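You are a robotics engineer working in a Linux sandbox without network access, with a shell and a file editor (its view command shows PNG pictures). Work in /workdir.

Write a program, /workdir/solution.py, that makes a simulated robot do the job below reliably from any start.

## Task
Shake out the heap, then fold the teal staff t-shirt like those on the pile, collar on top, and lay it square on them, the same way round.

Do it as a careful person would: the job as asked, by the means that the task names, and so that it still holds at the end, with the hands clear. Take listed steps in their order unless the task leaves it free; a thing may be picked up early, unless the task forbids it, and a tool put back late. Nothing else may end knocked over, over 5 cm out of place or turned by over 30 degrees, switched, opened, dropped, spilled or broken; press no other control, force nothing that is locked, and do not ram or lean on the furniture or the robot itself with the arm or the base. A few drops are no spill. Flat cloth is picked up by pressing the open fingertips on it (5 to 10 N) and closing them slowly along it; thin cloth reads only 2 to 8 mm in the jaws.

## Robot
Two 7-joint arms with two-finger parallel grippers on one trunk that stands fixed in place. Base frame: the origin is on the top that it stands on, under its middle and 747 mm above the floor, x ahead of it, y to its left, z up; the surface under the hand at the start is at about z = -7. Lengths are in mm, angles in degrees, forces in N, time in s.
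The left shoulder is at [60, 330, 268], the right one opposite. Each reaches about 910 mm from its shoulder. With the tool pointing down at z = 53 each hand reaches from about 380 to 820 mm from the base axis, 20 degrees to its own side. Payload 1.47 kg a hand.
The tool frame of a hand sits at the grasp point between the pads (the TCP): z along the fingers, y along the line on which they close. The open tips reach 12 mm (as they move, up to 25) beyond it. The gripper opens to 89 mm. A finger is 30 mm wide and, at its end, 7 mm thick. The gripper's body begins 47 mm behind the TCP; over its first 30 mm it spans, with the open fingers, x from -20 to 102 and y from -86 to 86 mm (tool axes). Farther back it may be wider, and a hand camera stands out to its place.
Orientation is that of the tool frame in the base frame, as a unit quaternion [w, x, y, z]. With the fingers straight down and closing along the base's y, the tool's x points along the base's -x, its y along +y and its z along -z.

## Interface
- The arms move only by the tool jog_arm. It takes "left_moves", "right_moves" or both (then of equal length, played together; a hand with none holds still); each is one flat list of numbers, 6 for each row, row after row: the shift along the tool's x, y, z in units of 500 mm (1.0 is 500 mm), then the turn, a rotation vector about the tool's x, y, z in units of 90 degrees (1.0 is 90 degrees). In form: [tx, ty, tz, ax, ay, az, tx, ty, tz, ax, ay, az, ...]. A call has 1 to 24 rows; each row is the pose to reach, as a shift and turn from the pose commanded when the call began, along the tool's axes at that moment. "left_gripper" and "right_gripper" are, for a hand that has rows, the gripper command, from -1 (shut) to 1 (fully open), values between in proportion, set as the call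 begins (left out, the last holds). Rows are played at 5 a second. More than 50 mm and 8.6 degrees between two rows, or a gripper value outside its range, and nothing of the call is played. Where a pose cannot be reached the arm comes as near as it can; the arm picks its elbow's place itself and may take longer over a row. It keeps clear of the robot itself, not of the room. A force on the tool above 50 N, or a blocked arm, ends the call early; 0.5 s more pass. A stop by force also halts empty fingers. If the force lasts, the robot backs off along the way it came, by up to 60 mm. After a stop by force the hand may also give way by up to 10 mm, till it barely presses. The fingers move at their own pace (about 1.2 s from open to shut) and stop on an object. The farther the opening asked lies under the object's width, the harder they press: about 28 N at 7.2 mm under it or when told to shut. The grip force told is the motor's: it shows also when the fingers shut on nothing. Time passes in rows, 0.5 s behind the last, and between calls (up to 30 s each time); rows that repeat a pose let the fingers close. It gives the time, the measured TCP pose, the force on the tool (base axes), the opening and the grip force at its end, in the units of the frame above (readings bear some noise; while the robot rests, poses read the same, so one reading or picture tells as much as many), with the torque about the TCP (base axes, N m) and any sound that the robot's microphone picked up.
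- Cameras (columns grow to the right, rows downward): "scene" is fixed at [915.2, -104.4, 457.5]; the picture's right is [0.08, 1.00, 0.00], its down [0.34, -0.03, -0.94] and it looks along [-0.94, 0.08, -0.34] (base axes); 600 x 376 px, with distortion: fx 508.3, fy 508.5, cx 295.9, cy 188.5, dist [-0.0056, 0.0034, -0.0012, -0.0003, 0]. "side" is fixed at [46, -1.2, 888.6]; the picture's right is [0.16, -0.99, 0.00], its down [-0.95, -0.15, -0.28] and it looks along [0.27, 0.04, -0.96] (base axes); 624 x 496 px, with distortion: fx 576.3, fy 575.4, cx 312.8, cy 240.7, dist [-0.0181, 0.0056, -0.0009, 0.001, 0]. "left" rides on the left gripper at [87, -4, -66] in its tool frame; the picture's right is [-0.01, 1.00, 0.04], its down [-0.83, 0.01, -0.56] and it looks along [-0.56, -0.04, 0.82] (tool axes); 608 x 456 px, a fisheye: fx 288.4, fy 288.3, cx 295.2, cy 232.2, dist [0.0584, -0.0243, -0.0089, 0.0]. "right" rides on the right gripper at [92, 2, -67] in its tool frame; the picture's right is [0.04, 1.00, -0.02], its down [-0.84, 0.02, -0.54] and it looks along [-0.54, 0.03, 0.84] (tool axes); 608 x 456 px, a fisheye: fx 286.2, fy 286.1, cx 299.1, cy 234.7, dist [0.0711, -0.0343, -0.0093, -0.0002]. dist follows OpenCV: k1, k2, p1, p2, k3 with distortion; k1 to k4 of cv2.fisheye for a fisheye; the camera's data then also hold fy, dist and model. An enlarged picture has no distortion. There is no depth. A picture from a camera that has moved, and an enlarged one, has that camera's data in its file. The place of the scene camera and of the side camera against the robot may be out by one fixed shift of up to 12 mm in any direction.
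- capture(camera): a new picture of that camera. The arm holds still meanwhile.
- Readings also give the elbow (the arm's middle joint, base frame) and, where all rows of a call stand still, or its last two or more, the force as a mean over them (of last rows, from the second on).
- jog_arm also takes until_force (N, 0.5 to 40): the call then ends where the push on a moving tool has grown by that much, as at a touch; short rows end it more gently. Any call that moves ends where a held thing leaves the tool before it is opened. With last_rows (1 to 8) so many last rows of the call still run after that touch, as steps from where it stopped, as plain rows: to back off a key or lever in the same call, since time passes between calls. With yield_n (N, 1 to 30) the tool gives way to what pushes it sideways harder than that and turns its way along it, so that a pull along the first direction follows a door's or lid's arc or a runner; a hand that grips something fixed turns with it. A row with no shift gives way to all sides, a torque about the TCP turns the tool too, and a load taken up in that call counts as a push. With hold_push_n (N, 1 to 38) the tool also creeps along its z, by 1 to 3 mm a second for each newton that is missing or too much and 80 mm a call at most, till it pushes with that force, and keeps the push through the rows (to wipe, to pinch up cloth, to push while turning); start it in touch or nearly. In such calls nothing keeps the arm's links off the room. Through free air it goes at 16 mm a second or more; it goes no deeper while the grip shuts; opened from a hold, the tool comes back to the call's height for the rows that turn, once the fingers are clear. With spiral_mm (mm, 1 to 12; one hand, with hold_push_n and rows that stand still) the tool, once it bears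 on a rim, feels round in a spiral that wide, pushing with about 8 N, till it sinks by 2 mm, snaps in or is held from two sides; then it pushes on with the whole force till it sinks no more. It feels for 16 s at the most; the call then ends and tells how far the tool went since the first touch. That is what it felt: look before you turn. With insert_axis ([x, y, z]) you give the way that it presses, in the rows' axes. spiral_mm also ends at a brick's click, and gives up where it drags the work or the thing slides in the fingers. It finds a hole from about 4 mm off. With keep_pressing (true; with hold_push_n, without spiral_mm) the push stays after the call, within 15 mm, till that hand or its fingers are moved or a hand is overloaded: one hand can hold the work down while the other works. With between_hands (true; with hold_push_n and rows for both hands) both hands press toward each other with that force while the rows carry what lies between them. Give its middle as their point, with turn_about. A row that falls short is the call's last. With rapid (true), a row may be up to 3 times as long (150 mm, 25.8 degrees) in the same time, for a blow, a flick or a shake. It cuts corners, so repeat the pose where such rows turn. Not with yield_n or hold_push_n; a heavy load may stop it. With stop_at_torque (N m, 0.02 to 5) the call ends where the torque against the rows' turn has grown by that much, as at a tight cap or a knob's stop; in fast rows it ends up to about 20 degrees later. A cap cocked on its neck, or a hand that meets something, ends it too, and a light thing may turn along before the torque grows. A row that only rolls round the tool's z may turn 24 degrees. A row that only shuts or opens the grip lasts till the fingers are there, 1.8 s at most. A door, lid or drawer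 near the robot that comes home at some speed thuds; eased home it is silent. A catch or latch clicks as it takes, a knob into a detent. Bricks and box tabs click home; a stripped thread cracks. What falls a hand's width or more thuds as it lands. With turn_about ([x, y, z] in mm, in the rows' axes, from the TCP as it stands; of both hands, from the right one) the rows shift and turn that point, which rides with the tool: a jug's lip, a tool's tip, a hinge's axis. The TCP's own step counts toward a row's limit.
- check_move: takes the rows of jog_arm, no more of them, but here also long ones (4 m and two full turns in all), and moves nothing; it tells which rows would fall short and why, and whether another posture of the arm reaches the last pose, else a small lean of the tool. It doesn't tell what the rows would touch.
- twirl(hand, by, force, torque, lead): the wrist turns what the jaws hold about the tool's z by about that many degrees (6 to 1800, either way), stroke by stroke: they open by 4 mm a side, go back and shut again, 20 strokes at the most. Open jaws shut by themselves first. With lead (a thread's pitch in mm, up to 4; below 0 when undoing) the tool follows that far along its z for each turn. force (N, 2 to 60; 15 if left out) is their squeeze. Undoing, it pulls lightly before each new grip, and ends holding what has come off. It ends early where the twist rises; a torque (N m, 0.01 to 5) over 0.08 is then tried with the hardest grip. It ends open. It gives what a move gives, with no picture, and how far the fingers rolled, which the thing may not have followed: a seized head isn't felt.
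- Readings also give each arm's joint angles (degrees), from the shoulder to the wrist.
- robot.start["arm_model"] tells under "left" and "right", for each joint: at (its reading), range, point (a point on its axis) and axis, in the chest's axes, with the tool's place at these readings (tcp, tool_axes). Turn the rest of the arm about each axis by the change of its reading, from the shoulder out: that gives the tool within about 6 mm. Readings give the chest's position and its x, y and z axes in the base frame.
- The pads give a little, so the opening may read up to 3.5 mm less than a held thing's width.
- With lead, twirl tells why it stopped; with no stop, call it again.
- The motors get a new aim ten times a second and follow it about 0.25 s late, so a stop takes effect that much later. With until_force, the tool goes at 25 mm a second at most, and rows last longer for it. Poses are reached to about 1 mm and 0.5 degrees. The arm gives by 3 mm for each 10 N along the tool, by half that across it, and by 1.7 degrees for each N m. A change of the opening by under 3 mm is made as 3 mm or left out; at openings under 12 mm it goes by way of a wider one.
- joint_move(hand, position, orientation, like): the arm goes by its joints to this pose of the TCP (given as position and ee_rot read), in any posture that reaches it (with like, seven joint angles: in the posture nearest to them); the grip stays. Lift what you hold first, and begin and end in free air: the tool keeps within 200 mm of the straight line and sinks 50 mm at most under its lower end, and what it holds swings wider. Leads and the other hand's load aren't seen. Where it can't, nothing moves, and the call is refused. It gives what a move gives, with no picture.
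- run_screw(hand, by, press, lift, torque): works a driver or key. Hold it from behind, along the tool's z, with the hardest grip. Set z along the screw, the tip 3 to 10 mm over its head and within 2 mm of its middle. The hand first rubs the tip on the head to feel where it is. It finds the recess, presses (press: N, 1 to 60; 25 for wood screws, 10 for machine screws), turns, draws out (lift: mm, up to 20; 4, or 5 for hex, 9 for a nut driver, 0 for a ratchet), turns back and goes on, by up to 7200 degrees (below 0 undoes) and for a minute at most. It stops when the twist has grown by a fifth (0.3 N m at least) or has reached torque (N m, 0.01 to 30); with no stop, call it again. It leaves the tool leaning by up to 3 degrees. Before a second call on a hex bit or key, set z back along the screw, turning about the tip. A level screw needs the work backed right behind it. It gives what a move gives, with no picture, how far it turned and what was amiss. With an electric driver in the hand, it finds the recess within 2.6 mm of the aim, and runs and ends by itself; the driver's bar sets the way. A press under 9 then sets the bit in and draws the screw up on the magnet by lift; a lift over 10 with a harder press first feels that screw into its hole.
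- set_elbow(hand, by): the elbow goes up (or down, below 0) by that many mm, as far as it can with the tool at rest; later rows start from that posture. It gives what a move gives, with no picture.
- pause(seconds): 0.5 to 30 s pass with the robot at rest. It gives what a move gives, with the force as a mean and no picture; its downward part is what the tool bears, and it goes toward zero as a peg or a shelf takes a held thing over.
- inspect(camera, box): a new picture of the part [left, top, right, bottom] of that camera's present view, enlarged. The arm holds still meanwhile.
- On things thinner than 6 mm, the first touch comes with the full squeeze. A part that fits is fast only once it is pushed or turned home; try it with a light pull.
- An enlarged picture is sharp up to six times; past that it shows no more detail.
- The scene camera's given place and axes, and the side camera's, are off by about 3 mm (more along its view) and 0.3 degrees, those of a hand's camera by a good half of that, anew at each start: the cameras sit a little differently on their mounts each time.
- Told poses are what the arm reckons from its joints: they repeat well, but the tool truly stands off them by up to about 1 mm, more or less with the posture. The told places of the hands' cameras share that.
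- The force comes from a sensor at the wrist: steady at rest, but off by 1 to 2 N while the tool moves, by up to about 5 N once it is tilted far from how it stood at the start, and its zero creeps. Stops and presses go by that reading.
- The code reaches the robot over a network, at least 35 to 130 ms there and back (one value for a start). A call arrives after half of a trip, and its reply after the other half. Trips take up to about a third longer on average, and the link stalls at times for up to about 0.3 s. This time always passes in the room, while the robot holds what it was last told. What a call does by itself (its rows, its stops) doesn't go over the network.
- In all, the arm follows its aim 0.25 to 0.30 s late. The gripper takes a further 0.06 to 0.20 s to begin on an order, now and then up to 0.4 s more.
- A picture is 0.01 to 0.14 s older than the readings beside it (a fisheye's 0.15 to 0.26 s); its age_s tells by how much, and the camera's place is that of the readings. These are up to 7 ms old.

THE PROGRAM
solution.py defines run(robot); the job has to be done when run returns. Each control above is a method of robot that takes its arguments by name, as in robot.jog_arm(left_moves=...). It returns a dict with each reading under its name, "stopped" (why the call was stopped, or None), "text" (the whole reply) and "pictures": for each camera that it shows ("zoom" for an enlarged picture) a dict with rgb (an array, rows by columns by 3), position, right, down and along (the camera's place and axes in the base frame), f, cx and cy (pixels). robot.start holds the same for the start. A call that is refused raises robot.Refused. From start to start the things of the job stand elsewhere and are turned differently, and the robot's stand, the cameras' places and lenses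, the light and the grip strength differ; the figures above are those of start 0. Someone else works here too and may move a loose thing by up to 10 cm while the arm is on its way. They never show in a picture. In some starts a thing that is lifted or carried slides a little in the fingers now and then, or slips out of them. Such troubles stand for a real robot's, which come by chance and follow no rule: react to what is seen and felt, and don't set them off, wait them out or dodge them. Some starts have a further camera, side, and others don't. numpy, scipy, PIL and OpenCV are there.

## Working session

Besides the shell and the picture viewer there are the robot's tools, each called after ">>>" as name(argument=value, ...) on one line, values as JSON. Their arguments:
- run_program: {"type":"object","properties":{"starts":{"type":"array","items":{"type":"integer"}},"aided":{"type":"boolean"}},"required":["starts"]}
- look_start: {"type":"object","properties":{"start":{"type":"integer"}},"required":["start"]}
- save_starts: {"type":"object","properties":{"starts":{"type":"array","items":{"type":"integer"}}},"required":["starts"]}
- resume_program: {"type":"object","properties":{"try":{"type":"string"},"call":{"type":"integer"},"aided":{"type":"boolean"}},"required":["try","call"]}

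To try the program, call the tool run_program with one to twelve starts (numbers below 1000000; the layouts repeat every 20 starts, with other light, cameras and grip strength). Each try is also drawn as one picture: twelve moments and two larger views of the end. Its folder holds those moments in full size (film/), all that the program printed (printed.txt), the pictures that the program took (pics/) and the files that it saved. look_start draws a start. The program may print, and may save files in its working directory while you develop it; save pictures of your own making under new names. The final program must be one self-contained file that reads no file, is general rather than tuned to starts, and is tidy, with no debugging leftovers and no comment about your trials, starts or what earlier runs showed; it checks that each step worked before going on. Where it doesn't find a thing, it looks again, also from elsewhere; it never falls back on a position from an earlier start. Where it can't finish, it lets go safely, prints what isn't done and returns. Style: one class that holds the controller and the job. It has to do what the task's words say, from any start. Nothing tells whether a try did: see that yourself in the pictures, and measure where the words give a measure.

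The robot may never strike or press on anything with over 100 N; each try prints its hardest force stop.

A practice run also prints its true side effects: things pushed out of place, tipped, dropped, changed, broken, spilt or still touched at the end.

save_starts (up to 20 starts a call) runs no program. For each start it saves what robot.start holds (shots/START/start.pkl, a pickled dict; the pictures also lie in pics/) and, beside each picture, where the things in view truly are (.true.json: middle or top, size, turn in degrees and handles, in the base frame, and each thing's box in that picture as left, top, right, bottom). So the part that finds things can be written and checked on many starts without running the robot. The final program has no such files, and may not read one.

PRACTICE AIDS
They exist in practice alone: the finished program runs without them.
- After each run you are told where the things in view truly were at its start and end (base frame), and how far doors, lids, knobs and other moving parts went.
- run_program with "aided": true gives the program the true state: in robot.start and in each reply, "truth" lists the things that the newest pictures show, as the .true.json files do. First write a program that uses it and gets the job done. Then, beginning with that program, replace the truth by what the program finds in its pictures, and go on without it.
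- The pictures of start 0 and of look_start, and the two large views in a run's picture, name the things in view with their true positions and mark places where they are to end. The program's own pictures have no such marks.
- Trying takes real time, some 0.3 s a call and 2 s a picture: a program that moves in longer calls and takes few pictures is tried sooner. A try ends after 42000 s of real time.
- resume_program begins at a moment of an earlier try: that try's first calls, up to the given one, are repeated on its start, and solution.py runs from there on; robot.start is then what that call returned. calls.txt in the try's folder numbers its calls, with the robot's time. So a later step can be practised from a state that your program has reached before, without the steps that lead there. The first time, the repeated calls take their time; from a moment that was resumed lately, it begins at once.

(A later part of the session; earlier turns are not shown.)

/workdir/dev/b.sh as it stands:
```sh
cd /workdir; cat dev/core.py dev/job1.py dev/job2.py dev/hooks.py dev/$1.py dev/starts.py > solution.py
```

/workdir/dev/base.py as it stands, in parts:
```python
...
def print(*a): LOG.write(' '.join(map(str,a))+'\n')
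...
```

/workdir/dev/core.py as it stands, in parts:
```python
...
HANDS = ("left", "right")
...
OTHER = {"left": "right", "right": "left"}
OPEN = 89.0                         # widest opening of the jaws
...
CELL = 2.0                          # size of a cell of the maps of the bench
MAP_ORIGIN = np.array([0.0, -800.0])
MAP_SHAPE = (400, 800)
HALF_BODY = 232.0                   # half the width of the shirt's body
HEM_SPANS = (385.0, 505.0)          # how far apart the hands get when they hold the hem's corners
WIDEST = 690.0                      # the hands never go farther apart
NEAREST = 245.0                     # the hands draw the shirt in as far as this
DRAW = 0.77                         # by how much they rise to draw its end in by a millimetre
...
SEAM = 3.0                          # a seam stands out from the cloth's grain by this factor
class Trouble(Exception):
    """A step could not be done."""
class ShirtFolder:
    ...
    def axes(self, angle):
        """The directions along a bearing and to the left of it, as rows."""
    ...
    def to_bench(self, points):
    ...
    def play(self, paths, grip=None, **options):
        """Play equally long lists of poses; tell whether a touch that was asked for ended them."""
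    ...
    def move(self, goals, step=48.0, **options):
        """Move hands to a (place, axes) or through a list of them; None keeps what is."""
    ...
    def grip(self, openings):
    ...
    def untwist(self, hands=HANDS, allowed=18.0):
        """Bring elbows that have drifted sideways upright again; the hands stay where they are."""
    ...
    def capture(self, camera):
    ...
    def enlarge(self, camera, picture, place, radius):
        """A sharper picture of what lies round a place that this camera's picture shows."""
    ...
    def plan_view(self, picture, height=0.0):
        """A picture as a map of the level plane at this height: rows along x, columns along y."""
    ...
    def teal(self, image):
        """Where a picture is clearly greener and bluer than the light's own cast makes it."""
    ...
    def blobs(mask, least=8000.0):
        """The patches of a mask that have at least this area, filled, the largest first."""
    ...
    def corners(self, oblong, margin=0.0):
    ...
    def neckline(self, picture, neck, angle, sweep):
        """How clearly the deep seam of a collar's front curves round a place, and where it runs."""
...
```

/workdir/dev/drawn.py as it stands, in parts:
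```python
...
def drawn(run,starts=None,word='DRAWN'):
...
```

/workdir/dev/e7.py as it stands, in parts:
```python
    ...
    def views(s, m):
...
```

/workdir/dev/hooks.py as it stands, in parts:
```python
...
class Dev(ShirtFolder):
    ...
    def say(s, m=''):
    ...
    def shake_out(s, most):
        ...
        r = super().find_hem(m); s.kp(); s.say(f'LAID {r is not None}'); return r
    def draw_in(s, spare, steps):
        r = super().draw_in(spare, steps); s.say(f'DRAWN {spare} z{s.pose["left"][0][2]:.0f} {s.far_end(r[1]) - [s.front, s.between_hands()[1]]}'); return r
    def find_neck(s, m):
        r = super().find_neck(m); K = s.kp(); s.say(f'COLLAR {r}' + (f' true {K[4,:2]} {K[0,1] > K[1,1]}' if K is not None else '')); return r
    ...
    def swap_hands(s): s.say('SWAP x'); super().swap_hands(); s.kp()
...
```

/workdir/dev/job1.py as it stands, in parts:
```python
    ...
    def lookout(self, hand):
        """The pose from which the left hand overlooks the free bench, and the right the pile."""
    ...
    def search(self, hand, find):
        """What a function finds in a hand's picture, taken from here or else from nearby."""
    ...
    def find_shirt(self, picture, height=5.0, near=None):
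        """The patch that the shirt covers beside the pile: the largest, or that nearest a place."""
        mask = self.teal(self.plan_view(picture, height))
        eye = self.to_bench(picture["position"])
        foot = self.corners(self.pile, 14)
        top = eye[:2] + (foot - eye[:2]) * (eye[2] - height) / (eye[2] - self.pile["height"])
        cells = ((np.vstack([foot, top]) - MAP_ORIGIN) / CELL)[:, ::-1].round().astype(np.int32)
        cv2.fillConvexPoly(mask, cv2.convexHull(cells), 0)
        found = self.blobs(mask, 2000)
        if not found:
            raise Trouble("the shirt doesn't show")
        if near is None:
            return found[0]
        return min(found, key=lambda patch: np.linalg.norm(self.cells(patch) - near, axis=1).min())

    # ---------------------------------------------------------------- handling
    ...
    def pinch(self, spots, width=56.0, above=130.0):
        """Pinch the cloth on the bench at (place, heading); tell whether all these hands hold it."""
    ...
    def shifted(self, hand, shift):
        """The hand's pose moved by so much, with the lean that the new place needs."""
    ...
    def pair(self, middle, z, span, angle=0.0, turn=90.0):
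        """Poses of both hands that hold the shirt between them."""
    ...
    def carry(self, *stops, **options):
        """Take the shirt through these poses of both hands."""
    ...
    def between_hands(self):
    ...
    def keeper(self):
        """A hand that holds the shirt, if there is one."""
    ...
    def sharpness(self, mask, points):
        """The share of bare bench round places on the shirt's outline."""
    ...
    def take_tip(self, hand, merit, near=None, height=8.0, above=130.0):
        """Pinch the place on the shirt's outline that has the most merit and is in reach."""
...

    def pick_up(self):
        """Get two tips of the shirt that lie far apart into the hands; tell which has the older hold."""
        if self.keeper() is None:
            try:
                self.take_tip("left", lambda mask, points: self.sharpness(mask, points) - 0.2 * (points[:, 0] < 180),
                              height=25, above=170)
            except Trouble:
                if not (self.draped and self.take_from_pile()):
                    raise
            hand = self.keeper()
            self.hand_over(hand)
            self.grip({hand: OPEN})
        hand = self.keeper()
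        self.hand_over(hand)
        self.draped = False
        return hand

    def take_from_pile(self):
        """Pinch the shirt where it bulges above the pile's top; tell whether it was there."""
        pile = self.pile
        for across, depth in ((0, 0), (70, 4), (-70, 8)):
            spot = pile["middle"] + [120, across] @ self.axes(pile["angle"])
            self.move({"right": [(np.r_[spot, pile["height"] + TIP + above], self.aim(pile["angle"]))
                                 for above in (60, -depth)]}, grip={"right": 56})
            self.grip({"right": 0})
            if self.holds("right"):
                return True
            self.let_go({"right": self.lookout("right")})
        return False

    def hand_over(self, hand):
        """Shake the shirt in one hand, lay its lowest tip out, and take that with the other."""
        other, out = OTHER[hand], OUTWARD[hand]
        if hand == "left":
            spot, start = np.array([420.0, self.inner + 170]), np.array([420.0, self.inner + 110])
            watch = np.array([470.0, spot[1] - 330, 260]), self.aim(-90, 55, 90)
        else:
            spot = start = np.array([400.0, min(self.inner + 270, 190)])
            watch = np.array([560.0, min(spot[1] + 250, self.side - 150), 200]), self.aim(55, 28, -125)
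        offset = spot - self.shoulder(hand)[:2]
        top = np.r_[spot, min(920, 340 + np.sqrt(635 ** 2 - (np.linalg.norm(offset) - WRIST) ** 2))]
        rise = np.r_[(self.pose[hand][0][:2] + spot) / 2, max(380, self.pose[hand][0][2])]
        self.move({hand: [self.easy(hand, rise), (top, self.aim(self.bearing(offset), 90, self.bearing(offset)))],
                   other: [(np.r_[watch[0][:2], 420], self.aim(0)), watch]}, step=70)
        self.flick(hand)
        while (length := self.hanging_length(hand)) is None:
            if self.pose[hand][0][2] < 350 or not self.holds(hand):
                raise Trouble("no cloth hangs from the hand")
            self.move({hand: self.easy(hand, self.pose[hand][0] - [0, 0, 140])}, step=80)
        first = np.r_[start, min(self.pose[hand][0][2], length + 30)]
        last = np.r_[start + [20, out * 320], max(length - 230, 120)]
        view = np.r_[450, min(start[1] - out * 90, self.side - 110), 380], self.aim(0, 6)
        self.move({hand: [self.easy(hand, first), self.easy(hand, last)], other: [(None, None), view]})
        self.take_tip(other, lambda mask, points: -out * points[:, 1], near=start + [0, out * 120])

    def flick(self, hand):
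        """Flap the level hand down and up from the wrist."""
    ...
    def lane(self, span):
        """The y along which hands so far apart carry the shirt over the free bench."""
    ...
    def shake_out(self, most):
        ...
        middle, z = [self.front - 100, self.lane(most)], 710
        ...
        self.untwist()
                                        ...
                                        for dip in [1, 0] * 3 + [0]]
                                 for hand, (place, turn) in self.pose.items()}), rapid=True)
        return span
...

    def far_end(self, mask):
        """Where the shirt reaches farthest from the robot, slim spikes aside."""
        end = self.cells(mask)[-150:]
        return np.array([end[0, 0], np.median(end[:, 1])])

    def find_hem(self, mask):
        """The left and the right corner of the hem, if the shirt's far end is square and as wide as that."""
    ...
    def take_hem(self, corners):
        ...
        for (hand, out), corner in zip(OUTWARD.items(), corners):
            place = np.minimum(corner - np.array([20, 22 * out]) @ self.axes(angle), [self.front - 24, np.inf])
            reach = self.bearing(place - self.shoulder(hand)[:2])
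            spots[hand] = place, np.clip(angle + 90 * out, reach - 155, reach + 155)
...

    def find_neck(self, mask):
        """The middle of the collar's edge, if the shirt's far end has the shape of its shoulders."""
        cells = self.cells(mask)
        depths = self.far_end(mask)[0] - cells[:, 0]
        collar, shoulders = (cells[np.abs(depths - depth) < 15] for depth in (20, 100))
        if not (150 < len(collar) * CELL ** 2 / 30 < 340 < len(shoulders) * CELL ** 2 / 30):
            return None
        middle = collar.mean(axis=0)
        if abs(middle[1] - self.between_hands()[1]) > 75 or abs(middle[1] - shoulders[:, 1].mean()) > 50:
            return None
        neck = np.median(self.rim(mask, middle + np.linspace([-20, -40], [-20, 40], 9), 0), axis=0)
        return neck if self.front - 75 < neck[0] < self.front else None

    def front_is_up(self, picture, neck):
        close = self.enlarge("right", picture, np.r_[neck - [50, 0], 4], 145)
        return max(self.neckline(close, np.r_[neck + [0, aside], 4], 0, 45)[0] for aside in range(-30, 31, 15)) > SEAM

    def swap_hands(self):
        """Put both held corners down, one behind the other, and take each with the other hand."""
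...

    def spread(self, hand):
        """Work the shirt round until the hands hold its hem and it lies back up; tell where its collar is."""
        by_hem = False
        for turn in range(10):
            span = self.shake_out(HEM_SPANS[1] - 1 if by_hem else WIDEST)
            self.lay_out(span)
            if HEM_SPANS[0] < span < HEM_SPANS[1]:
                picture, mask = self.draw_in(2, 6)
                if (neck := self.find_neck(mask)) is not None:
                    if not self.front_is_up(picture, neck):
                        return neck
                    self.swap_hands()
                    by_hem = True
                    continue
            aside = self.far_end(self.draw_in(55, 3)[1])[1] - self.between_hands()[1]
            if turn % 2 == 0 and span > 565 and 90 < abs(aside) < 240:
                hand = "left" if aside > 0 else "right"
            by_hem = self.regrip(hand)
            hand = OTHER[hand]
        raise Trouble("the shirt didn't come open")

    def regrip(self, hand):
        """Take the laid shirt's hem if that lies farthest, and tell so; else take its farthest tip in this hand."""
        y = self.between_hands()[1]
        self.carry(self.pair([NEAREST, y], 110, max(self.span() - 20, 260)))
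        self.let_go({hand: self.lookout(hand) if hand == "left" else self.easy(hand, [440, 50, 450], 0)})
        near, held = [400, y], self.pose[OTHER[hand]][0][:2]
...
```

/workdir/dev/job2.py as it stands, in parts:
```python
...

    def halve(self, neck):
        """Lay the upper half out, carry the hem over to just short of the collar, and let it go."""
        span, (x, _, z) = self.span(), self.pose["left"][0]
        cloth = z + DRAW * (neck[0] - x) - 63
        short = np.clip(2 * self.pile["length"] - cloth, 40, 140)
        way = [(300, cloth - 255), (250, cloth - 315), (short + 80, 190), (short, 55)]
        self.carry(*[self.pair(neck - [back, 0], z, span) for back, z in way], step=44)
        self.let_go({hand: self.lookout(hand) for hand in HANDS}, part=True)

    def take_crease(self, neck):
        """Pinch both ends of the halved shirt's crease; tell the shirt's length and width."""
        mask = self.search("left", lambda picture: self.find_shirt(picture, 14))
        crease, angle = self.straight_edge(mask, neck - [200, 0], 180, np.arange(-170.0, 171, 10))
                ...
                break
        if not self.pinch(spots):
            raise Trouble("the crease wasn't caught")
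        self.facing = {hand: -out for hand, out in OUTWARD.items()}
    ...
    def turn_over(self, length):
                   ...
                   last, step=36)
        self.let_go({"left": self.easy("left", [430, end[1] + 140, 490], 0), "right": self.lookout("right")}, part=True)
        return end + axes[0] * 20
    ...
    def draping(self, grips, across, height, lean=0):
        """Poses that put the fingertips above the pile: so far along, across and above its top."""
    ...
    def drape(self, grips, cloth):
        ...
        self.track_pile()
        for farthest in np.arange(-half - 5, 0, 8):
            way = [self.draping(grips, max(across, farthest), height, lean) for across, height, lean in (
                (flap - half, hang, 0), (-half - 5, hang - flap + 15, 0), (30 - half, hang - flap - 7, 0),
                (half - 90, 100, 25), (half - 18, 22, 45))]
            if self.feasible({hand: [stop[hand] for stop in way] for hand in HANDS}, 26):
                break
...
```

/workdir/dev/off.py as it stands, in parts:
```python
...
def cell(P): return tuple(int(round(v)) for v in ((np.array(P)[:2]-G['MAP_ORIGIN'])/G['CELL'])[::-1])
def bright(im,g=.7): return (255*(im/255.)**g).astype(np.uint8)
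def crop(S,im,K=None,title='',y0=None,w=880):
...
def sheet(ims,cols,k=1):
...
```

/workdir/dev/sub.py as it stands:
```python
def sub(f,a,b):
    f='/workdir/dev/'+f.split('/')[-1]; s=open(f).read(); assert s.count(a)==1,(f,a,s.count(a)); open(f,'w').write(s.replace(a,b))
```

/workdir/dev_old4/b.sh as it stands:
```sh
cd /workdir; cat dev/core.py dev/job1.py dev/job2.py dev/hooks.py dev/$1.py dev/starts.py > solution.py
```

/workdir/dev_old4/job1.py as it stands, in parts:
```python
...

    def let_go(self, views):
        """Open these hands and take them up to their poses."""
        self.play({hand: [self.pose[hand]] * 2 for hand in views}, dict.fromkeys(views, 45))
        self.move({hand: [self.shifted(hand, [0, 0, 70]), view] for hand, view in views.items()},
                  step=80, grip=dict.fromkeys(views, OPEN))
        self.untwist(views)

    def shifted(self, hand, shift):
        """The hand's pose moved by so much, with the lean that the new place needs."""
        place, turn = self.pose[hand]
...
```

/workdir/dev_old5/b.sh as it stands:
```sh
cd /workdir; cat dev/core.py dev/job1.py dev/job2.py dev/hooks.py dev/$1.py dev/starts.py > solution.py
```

```bash
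cd /workdir && sh dev/b.sh full && cd dev && python sm.py 015 | sed 's/PILEMOVED[^p]*//; s/#[0-9]* //g' | grep -o "^[0-9]* |\|p([0-9.,]*) stretched [0-9]* COLLAR\|p([0-9.,]*) HALVED[^p]*\|HALVED None\|TURNED [^ ]*\|TROUBLE.\{40\}" | tr '\n' ' ' | sed 's/\([0-9]* |\)/\n\1/g'; W=HALVED,TURNED C=6 python lays.py 015 0.72 $(ls ../runs | grep 015_ | sed 's/.*start//'); cp ../v/a.jpg ../v/b.jpg;  W=HALVED,TURNED C=7 python lays.py 016 0.62 83 89 97 98
```

```text
60 | TROUBLE stopped in row 9 (right hand): the held 
63 | p(5.2,3.2) stretched 419 COLLAR p(3.2,4.4) HALVED [344. 438.] TURNED None TROUBLE the front of the collar doesn't show  
64 | p(3.6,6.9) stretched 429 COLLAR p(6.9,4.3) stretched 427 COLLAR p(5.9,4.0) HALVED [315. 455.]  TURNED (128,360) 
65 | p(4.3,4.8) stretched 417 COLLAR TROUBLE stopped in row 10 (left hand): the held TROUBLE stopped in row 9 (right hand): the held 
67 | p(1.5,4.5) stretched 470 COLLAR p(7.2,1.5) stretched 477 COLLAR 
68 | p(4.5,7.7) stretched 435 COLLAR p(6.7,5.6) stretched 427 COLLAR p(7.2,6.1) stretched 411 COLLAR p(6.4,5.1) stretched 413 COLLAR 
69 | TROUBLE stopped in row 17 (right hand): the hel p(3.1,3.9) stretched 449 COLLAR 
70 | p(2.7,3.2) stretched 442 COLLAR 
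71 | p(5.6,3.6) stretched 436 COLLAR p(4.8,6.7) stretched 424 COLLAR p(7.3,5.9) HALVED [320. 458.]  TURNED (128,351) 
73 | p(5.3,2.3) stretched 456 COLLAR p(4.4,2.1) stretched 440 COLLAR HALVED None TROUBLE the shirt didn't halve to the pile's le 
75 | p(3.2,3.6) stretched 461 COLLAR HALVED None TROUBLE the shirt didn't halve to the pile's le 
76 | TROUBLE stopped in row 8 (left hand): the held  p(2.8,4.0) stretched 450 COLLAR p(6.8,4.7) HALVED [330. 437.] TURNED None TROUBLE the halved shirt didn't stay square
 | [8576s t=309] TimeoutError() L[430,171,490] F[0.4,0.1,0.2] o88.7 R[449,-214,489] F[0.1,0.3,0.1] o88.7 
```

View /workdir/v/b.jpg

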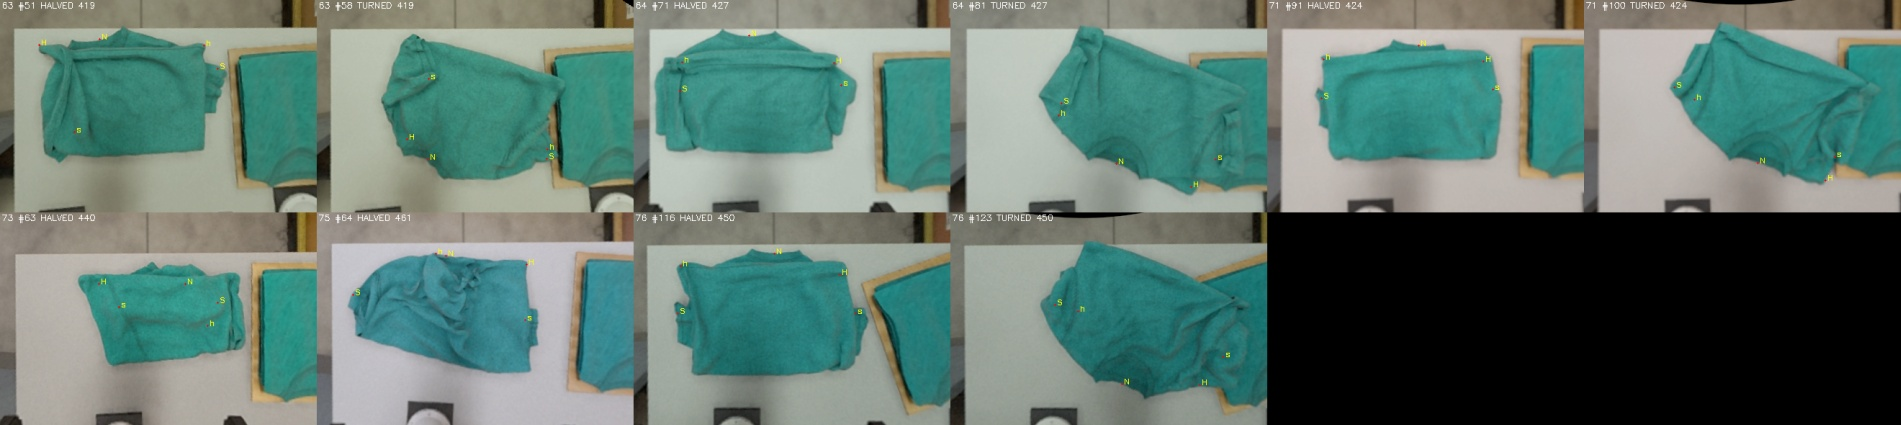

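View /workdir/v/a.jpg

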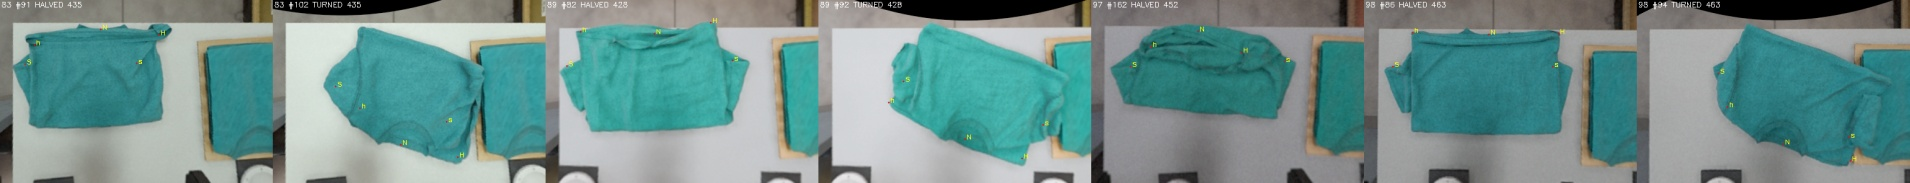

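```bash
cd /workdir/dev && cat > /tmp/e.py <<'E'
import sys; sys.path.insert(0,'/workdir/dev')
from sub import sub
def fn(f,name,new):
    f='/workdir/dev/'+f; s=open(f).read(); a=s.index(f'    def {name}(')
    import re
    m=re.search(r'\n    (def |@|# ---)',s[a:]); b=a+m.start() if m else len(s)
    open(f,'w').write(s[:a]+new.strip('\n')+'\n'+s[b:])
fn('job1.py','find_shirt','''
    def cloth(self, picture, height):
        """A map of the cloth that a picture shows beside the pile."""
        mask = self.teal(self.plan_view(picture, height))
        eye = self.to_bench(picture["position"])
        foot = self.corners(self.pile, 14)
        top = eye[:2] + (foot - eye[:2]) * (eye[2] - height) / (eye[2] - self.pile["height"])
        cells = ((np.vstack([foot, top]) - MAP_ORIGIN) / CELL)[:, ::-1].round().astype(np.int32)
        return cv2.fillConvexPoly(mask, cv2.convexHull(cells), 0)

    def find_shirt(self, picture, height=5.0, near=None):
        """The patch that the shirt covers beside the pile: the largest, or that nearest a place."""
        found = self.blobs(self.cloth(picture, height), 2000)
        if not found:
            raise Trouble("the shirt doesn't show")
        return found[0] if near is None else self.nearest(found, near)

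    def nearest(self, patches, place):
        return min(patches, key=lambda patch: np.linalg.norm(self.cells(patch) - place, axis=1).min())
''')
fn('job1.py','let_go','''
    def let_go(self, views):
        """Open these hands, ease them out of the cloth and take them up to their poses."""
        self.play({hand: [self.shifted(hand, [0, 0, rise]) for rise in (0, 0, 0, 0, 12, 30, 50)] for hand in views},
                  dict.fromkeys(views, 32))
        self.move({hand: [self.shifted(hand, [0, 0, 50]), view] for hand, view in views.items()},
                  step=80, grip=dict.fromkeys(views, OPEN))
        self.untwist(views)
''')
fn('job1.py','pick_up','''
    def pick_up(self):
        """Get two tips of the shirt that lie far apart into the hands; tell which has the older hold."""
        by_tip = self.keeper() is not None
        if not by_tip:
            try:
                self.take_tip("left", lambda mask, points: self.sharpness(mask, points) - 0.2 * (points[:, 0] < 180),
                              height=25, above=170)
            except Trouble:
                if not (self.draped and self.take_from_pile()):
                    raise
        hand = self.keeper()
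        for rest in (3, 2, 1, 0):
            length = self.hand_over(hand)
            self.draped = False
            if by_tip and length > LOOSE or not rest:
                return hand
            self.grip({hand: OPEN})
            hand, by_tip = OTHER[hand], True
''')
sub('job1.py','''        self.take_tip(other, lambda mask, points: -out * points[:, 1], near=start + [0, out * 120])
''','''        self.take_tip(other, lambda mask, points: -out * points[:, 1], near=start + [0, out * 120])
        return length
''')
sub('job1.py','lay its lowest tip out, and take that with the other."""','lay its lowest tip out and take that with the other; tell its length."""')
sub('core.py','WIDEST = ','LOOSE = 630.0                       # a shirt that hangs this far from a tip has come loose\nWIDEST = ')
sub('job1.py','''for hand, (place, turn) in self.pose.items()}), rapid=True)''','''for hand, (place, turn) in self.pose.items()}, give=True), rapid=True)''')
fn('job1.py','lay_out','''
    def lay_out(self, span, length):
        """Let the shirt hang beyond the bench's far edge, and draw about this length of it in over that."""
        x, z, turn = NEAREST, length - DRAW * (self.front - NEAREST), 90
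        if span > HEM_SPANS[1]:
            x, z, turn, span = self.front - 310, 265 if span > 565 else 330, 102, min(span, 570)
        y = self.lane(span)
        angle = np.clip((self.inner + HALF_BODY + 15 - y) / 5, 0, 10)
        self.carry(self.pair([self.front + 50, y], 700, span), self.pair([self.front + 50, y], 470, span),
                   self.pair([x, y], z, span, angle, turn))
''')
fn('job1.py','draw_in','''
    def draw_in(self, spare, steps, cameras=HANDS):
        """Raise the hands till the shirt's end lies so far inside the bench's edge; give the last view of it."""
        edge = [self.front, self.between_hands()[1]]
        while True:
            pictures = [self.capture(camera) for camera in cameras]
            found = self.blobs(np.max([self.cloth(picture, 4) for picture in pictures], axis=0), 1000)
            if not found:
                return pictures[0], None
            mask = self.nearest(found, edge)
            excess = self.far_end(mask)[0] - self.front + spare
            if excess < 0 or not steps:
                return pictures[0], mask
            self.carry({hand: self.shifted(hand, [0, 0, DRAW * (min(excess, spare + 15) + 12)]) for hand in HANDS})
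            steps -= 1
''')
fn('job1.py','find_neck','''
    def find_neck(self, mask):
        """The middle of the collar's edge, if the shirt's far end has the outline of collar and shoulders."""
        ends = CELL * (mask * np.arange(len(mask))[:, None]).max(axis=0)
        offsets, fits = np.arange(-140.0, 141, 4), []
        for y in self.between_hands()[1] + np.arange(-88, 89, 4):
            for half in (58, 66, 74, 82):
                rest = (ends[((y + offsets - MAP_ORIGIN[1]) / CELL).astype(int)]
                        - np.interp(np.abs(offsets) - half, [-82, -25, 0, 20, 82], [0, 3, 14, 0, -26]))
                slope, x = np.polyfit(offsets, rest, 1)
                fits.append((np.abs(rest - x - slope * offsets).mean(), slope, x, y))
        misfit, slope, x, y = min(fits)
        return np.array([x, y]) if misfit < 3.7 and abs(slope) < 0.18 and x < self.front else None
''')
fn('job1.py','spread','''
    def spread(self, hand):
        """Work the shirt round until the hands hold its hem and it lies back up; tell where its collar is."""
        hem_lays = 0        # how often a hold that is taken for the hem may still be laid out
        for turn in range(12):
            span = self.shake_out(HEM_SPANS[1] - 1 if hem_lays else WIDEST)
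            self.lay_out(span, 675 if hem_lays else 620)
            if HEM_SPANS[0] < span < HEM_SPANS[1]:
                picture, mask = self.draw_in(2, 8, ["right"])
                neck = None if mask is None else self.find_neck(mask)
                hem_lays = max(hem_lays - 1, neck is not None)
                if neck is not None and self.front_is_up(picture, neck):
                    self.swap_hands()
                    hem_lays = 2
                elif neck is not None and neck[0] > min(self.front - 40, 545):
                    return neck
                if hem_lays:
                    continue
            mask = self.draw_in(55, 3)[1]
            aside = 0 if mask is None else self.far_end(mask)[1] - self.between_hands()[1]
            if turn % 2 == 0 and span > 565 and 90 < abs(aside) < 240:
                hand = "left" if aside > 0 else "right"
            hem_lays = 2 * self.regrip(hand)
            hand = OTHER[hand]
        raise Trouble("the shirt didn't come open")
''')
fn('job1.py','front_is_up','''
    def front_is_up(self, picture, neck):
        close = self.enlarge("right", picture, np.r_[neck - [50, 0], 4], 145)
        return max(self.neckline(close, np.r_[neck + [0, aside], 4], 0, 45)[0] for aside in (-12, 0, 12)) > SEAM
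''')
sub('job1.py','''            place = np.minimum(corner - np.array([20, 22 * out]) @ self.axes(angle), [self.front - 24, np.inf])
''','''            place = np.minimum(corner - np.array([34, 23 * out]) @ self.axes(angle), [self.front - 28, np.inf])
''')
sub('job1.py','''        if not self.pinch(spots):
            raise Trouble("a corner of the hem wasn't caught")''','''        if not self.pinch(spots, 50):
            raise Trouble("a corner of the hem wasn't caught")''')
fn('job2.py','halve','''
    def halve(self, neck):
        """Lay the upper half out, carry the hem over to just short of the collar, and let it go."""
        span = self.span()
        way = ((300, 345, 0), (250, 285, 0), (155, 185, 0), (66, 55, 14))
        self.carry(*[self.pair(neck - [back, 0], z, span - slack) for back, z, slack in way], step=44)
        self.let_go({hand: self.lookout(hand) for hand in HANDS})
''')
sub('job2.py','''"right": self.lookout("right")}, part=True)''','''"right": self.lookout("right")})''')
sub('job2.py','''            way = [self.draping(grips, max(across, farthest), height, lean) for across, height, lean in (
                (flap - half, hang, 0), (-half - 5, hang - flap + 15, 0), (30 - half, hang - flap - 7, 0),
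                (half - 90, 100, 25), (half - 18, 22, 45))]
''','''            way = [self.draping(grips, max(across, farthest), height - 0.9 * max(farthest - across, 0), lean)
                   for across, height, lean in course]
''')
sub('job2.py','''        for farthest in np.arange''','''        course = ((flap - half, hang, 0), (-half - 5, hang - flap + 15, 0), (30 - half, hang - flap - 7, 0),
                  (half - 90, 100, 25), (half - 18, 22, 45))
        for farthest in np.arange''')
sub('hooks.py','''    def draw_in(s, spare, steps):
        r = super().draw_in(spare, steps); s.say(f'DRAWN {spare} z{s.pose["left"][0][2]:.0f} {s.far_end(r[1]) - [s.front, s.between_hands()[1]]}'); return r''','''    def draw_in(s, spare, *a):
        r = super().draw_in(spare, *a); s.say(f'DRAWN {spare} z{s.pose["left"][0][2]:.0f} {r[1] is not None and s.far_end(r[1]) - [s.front, s.between_hands()[1]]}'); return r''')
sub('mk.py','def draw_in(s, spare, steps):','def draw_in(s, spare, *a):'); sub('mk.py','super().draw_in(spare, steps)','super().draw_in(spare, *a)')
E
python /tmp/e.py; sed -n '3,7p' /tmp/e.py >> sub.py; cat sub.py; cd ..; sh dev/b.sh mk; sh dev/m.sh
```

```text
def sub(f,a,b):
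    f='/workdir/dev/'+f.split('/')[-1]; s=open(f).read(); assert s.count(a)==1,(f,a,s.count(a)); open(f,'w').write(s.replace(a,b))
def fn(f,name,new):
    f='/workdir/dev/'+f; s=open(f).read(); a=s.index(f'    def {name}(')
    import re
    m=re.search(r'\n    (def |@|# ---)',s[a:]); b=a+m.start() if m else len(s)
    open(f,'w').write(s[:a]+new.strip('\n')+'\n'+s[b:])
0 t 240 gap (14, 110, (17, 10)) j3 54 0 | [#115 4s t=240] DONE
1 t 234 gap (12, 108, (17, 10)) j3 72 0 | [#113 4s t=234] DONE
2 t 234 gap (7, 109, (17, 10)) j3 52 0 | [#114 4s t=234] DONE
3 t 238 gap (6, 108, (17, 9)) j3 71 0 | [#113 4s t=238] DONE
4 t 234 gap (14, 108, (17, 10)) j3 57 0 | [#113 4s t=234] DONE
5 t 225 gap (15, 95, ()) j3 88 0 | [#110 4s t=225] DONE
6 t 234 gap (13, 107, (17, 10)) j3 60 0 | [#112 4s t=234] DONE
7 t 230 gap (15, 96, ()) j3 57 0 | [#111 4s t=230] DONE
8 t 226 gap (7, 79, (13, 12)) j3 82 0 | [#107 4s t=226] DONE
9 t 240 gap (11, 37, (13, 12)) j3 62 10 | [#115 5s t=240] DONE
10 t 226 gap (15, 95, ()) j3 62 0 | [#110 4s t=226] DONE
11 t 238 gap (12, 110, (17, 10)) j3 58 0 | [#115 4s t=238] DONE
12 t 237 gap (9, 109, (17, 10)) j3 54 0 | [#114 4s t=237] DONE
13 t 226 gap (13, 95, ()) j3 86 0 | [#110 4s t=226] DONE
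14 t 227 gap (16, 91, ()) j3 73 0 | [#108 4s t=227] DONE
15 t 238 gap (13, 98, ()) j3 55 0 | [#115 4s t=238] DONE
16 t 230 gap (6, 103, (17, 10)) j3 72 0 | [#111 4s t=230] DONE
17 t 236 gap (14, 94, ()) j3 62 0 | [#113 4s t=236] DONE
18 t 233 gap (12, 95, ()) j3 58 0 | [#112 4s t=233] DONE
19 t 238 gap (2, 93, ()) j3 57 0 | [#114 4s t=238] DONE
```

```bash
cd /workdir && grep -B1 -A9 "#113" runs/016_start94/log.txt | cut -c1-200; sh dev/b.sh full; cd dev; W=LAID C=7 python lays.py 016 0.62 94 81 92
```

```text
   HHSSN [[623,-61,-89],[649,390,-93],[248,478,80],[166,-119,29],[364,171,5]] 0.59 108
[#113 6499s t=256] LAID True L[245,464,111] F[-0.5,0.1,-0.2] o4.0 R[439,51,449] F[-0.6,-0.2,0.5] o88.7
[#117 6708s t=268] pinched L[583,378,26] F[-1.1,0.1,5.7] o4.0 R[583,-26,26] F[-0.1,-0.2,5.8] o3.6
   ff 25.9 8.5
[#120 6810s t=276] stretched 434 L[505,465,708] F[0.6,-0.8,-0.4] o4.0 R[505,30,706] F[-1.5,0.6,0.5] o3.2
[#123 6884s t=283] DRAWN 2 z342 [-84. -26.] L[245,481,342] F[-0.7,-1.5,-1.4] o3.6 R[244,44,342] F[-0.1,0.8,0.2] o3.2
   HHSSN [[274,23,198],[269,482,217],[403,552,16],[457,11,12],[520,304,3]] 0.42 344
[#123 6884s t=283] COLLAR None true [520. 304.] False L[245,481,342] F[-0.7,-1.5,-1.4] o3.6 R[244,44,342] F[-0.1,0.8,0.2] o3.2
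[#124 6886s t=283] DRAWN 55 z342 [-82. -25.] L[245,481,342] F[-0.7,-1.5,-1.4] o3.6 R[244,44,342] F[-0.1,0.8,0.2] o3.2
   HHSSN [[262,26,1],[281,478,4],[400,552,14],[455,11,13],[520,304,3]] 0.5 94
[#128 6948s t=290] LAID False L[451,264,489] F[0.3,0.1,-0.4] o88.7 R[245,53,110] F[-0.3,-0.2,0.5] o3.2
```

View /workdir/v/a.jpg

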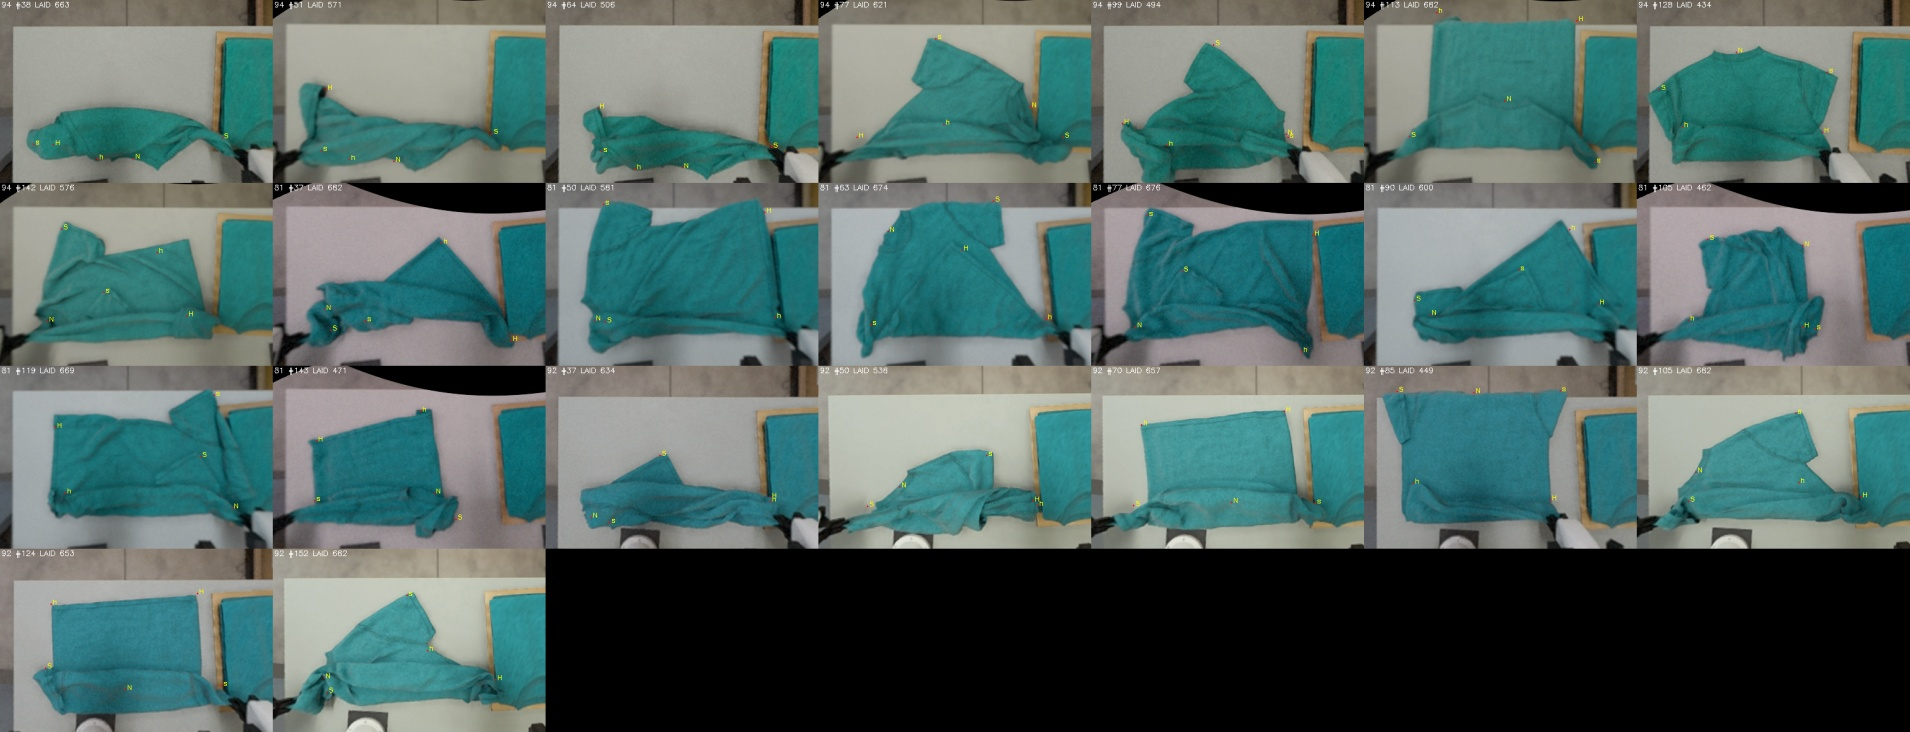

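```bash
cd /workdir/dev && cat > /tmp/e.py <<'E'
import sys; sys.path.insert(0,'/workdir/dev')
from sub import sub,fn
fn('job1.py','spread','''
    def spread(self, hand):
        """Work the shirt round until the hands hold its hem and it lies back up; tell where its collar is."""
        hem_lays = 0        # how often a hold that was taken on the hem may still be laid out
        for turn in range(12):
            span = self.shake_out(HEM_SPANS[1] - 1 if hem_lays else WIDEST)
            self.lay_out(span, HEM_HOLD + 15 if hem_lays else 620)
            if HEM_SPANS[0] < span < HEM_SPANS[1]:
                picture, mask = self.draw_in(2, 8, ["right"])
                if (neck := self.find_neck(mask)) is not None:
                    if not self.front_is_up(picture, neck):
                        return neck
                    self.swap_hands()
                hem_lays = hem_lays - 1 if neck is None else 2
                if hem_lays > 0:
                    continue
            aside = self.far_end(self.draw_in(55, 4)[1])[1] - self.between_hands()[1]
            if turn % 2 == 0 and span > 565 and 90 < abs(aside) < 240:
                hand = "left" if aside > 0 else "right"
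            hem_lays = 2 * self.regrip(hand)
            hand = OTHER[hand]
        raise Trouble("the shirt didn't come open")
''')
sub('job1.py','''        return np.array([x, y]) if misfit < 3.7 and abs(slope) < 0.18 and x < self.front else None
''','''        by_hem = self.pose["left"][0][2] + DRAW * (x - NEAREST) > HEM_HOLD
        return np.array([x, y]) if misfit < 3.7 and abs(slope) < 0.18 and x < self.front and by_hem else None
''')
sub('core.py','LOOSE = ','HEM_HOLD = 655.0                    # hands that hold the hem are at least this high above the hanging collar\nLOOSE = ')
fn('job1.py','draw_in','''
    def draw_in(self, spare, steps, cameras=HANDS):
        """Raise the hands till the shirt's end lies so far inside the bench's edge; give the last view of it."""
        while True:
            pictures = [self.capture(camera) for camera in cameras]
            mask = np.zeros(MAP_SHAPE, np.uint8)
            for patch in self.blobs(np.max([self.cloth(picture, 4) for picture in pictures], axis=0), 2000):
                if self.cells(patch)[0, 0] < self.front - 20:
                    mask |= patch
            excess = self.far_end(mask)[0] - self.front + spare
            if excess < 0 or not steps:
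                return pictures[0], mask
            self.carry({hand: self.shifted(hand, [0, 0, DRAW * (min(excess, spare + 15) + 12)]) for hand in HANDS})
            steps -= 1
''')
fn('job1.py','far_end','''
    def far_end(self, mask):
        """Where the held shirt reaches farthest from the robot, slim spikes aside."""
        end = np.vstack([self.between_hands(), self.cells(mask)])[-150:]
        return np.array([end[0, 0], np.median(end[:, 1])])
''')
s=open('job1.py').read(); a=s.index('    def nearest('); b=s.index('    # ---',a); open('job1.py','w').write(s[:a]+s[b:])
sub('job1.py','''        return found[0] if near is None else self.nearest(found, near)
''','''        if near is None:
            return found[0]
        return min(found, key=lambda patch: np.linalg.norm(self.cells(patch) - near, axis=1).min())
''')
sub('mk.py',"r = super().draw_in(spare, *a)","r = super().draw_in(spare, 1)")
E
python /tmp/e.py; cd ..; sh dev/b.sh full; cd dev
cat > /tmp/r.py <<'E'
import sys; sys.path.insert(0,'/workdir/dev')
from drawn import *
ims=[]
for name,S,p,K in drawn('016',None,'DRAWN'):
    S.capture=lambda c:p
    _,m=S.draw_in(55,0,['right']); e=S.far_end(m); y=S.between_hands()[1]
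    if S.span()<520: continue
    im=bright(S.plan_view(p,4)); cv2.drawContours(im,cv2.findContours(m,cv2.RETR_LIST,cv2.CHAIN_APPROX_NONE)[0],-1,(255,0,0),2); cv2.circle(im,cell(e),7,(255,255,0),-1)
    ims.append(crop(S,im,None,name+f' z{S.pose["left"][0][2]:.0f}',-560,1160))
print(len(ims)); sheet(ims,7,.47)
E
python /tmp/r.py
```

```text
50
```

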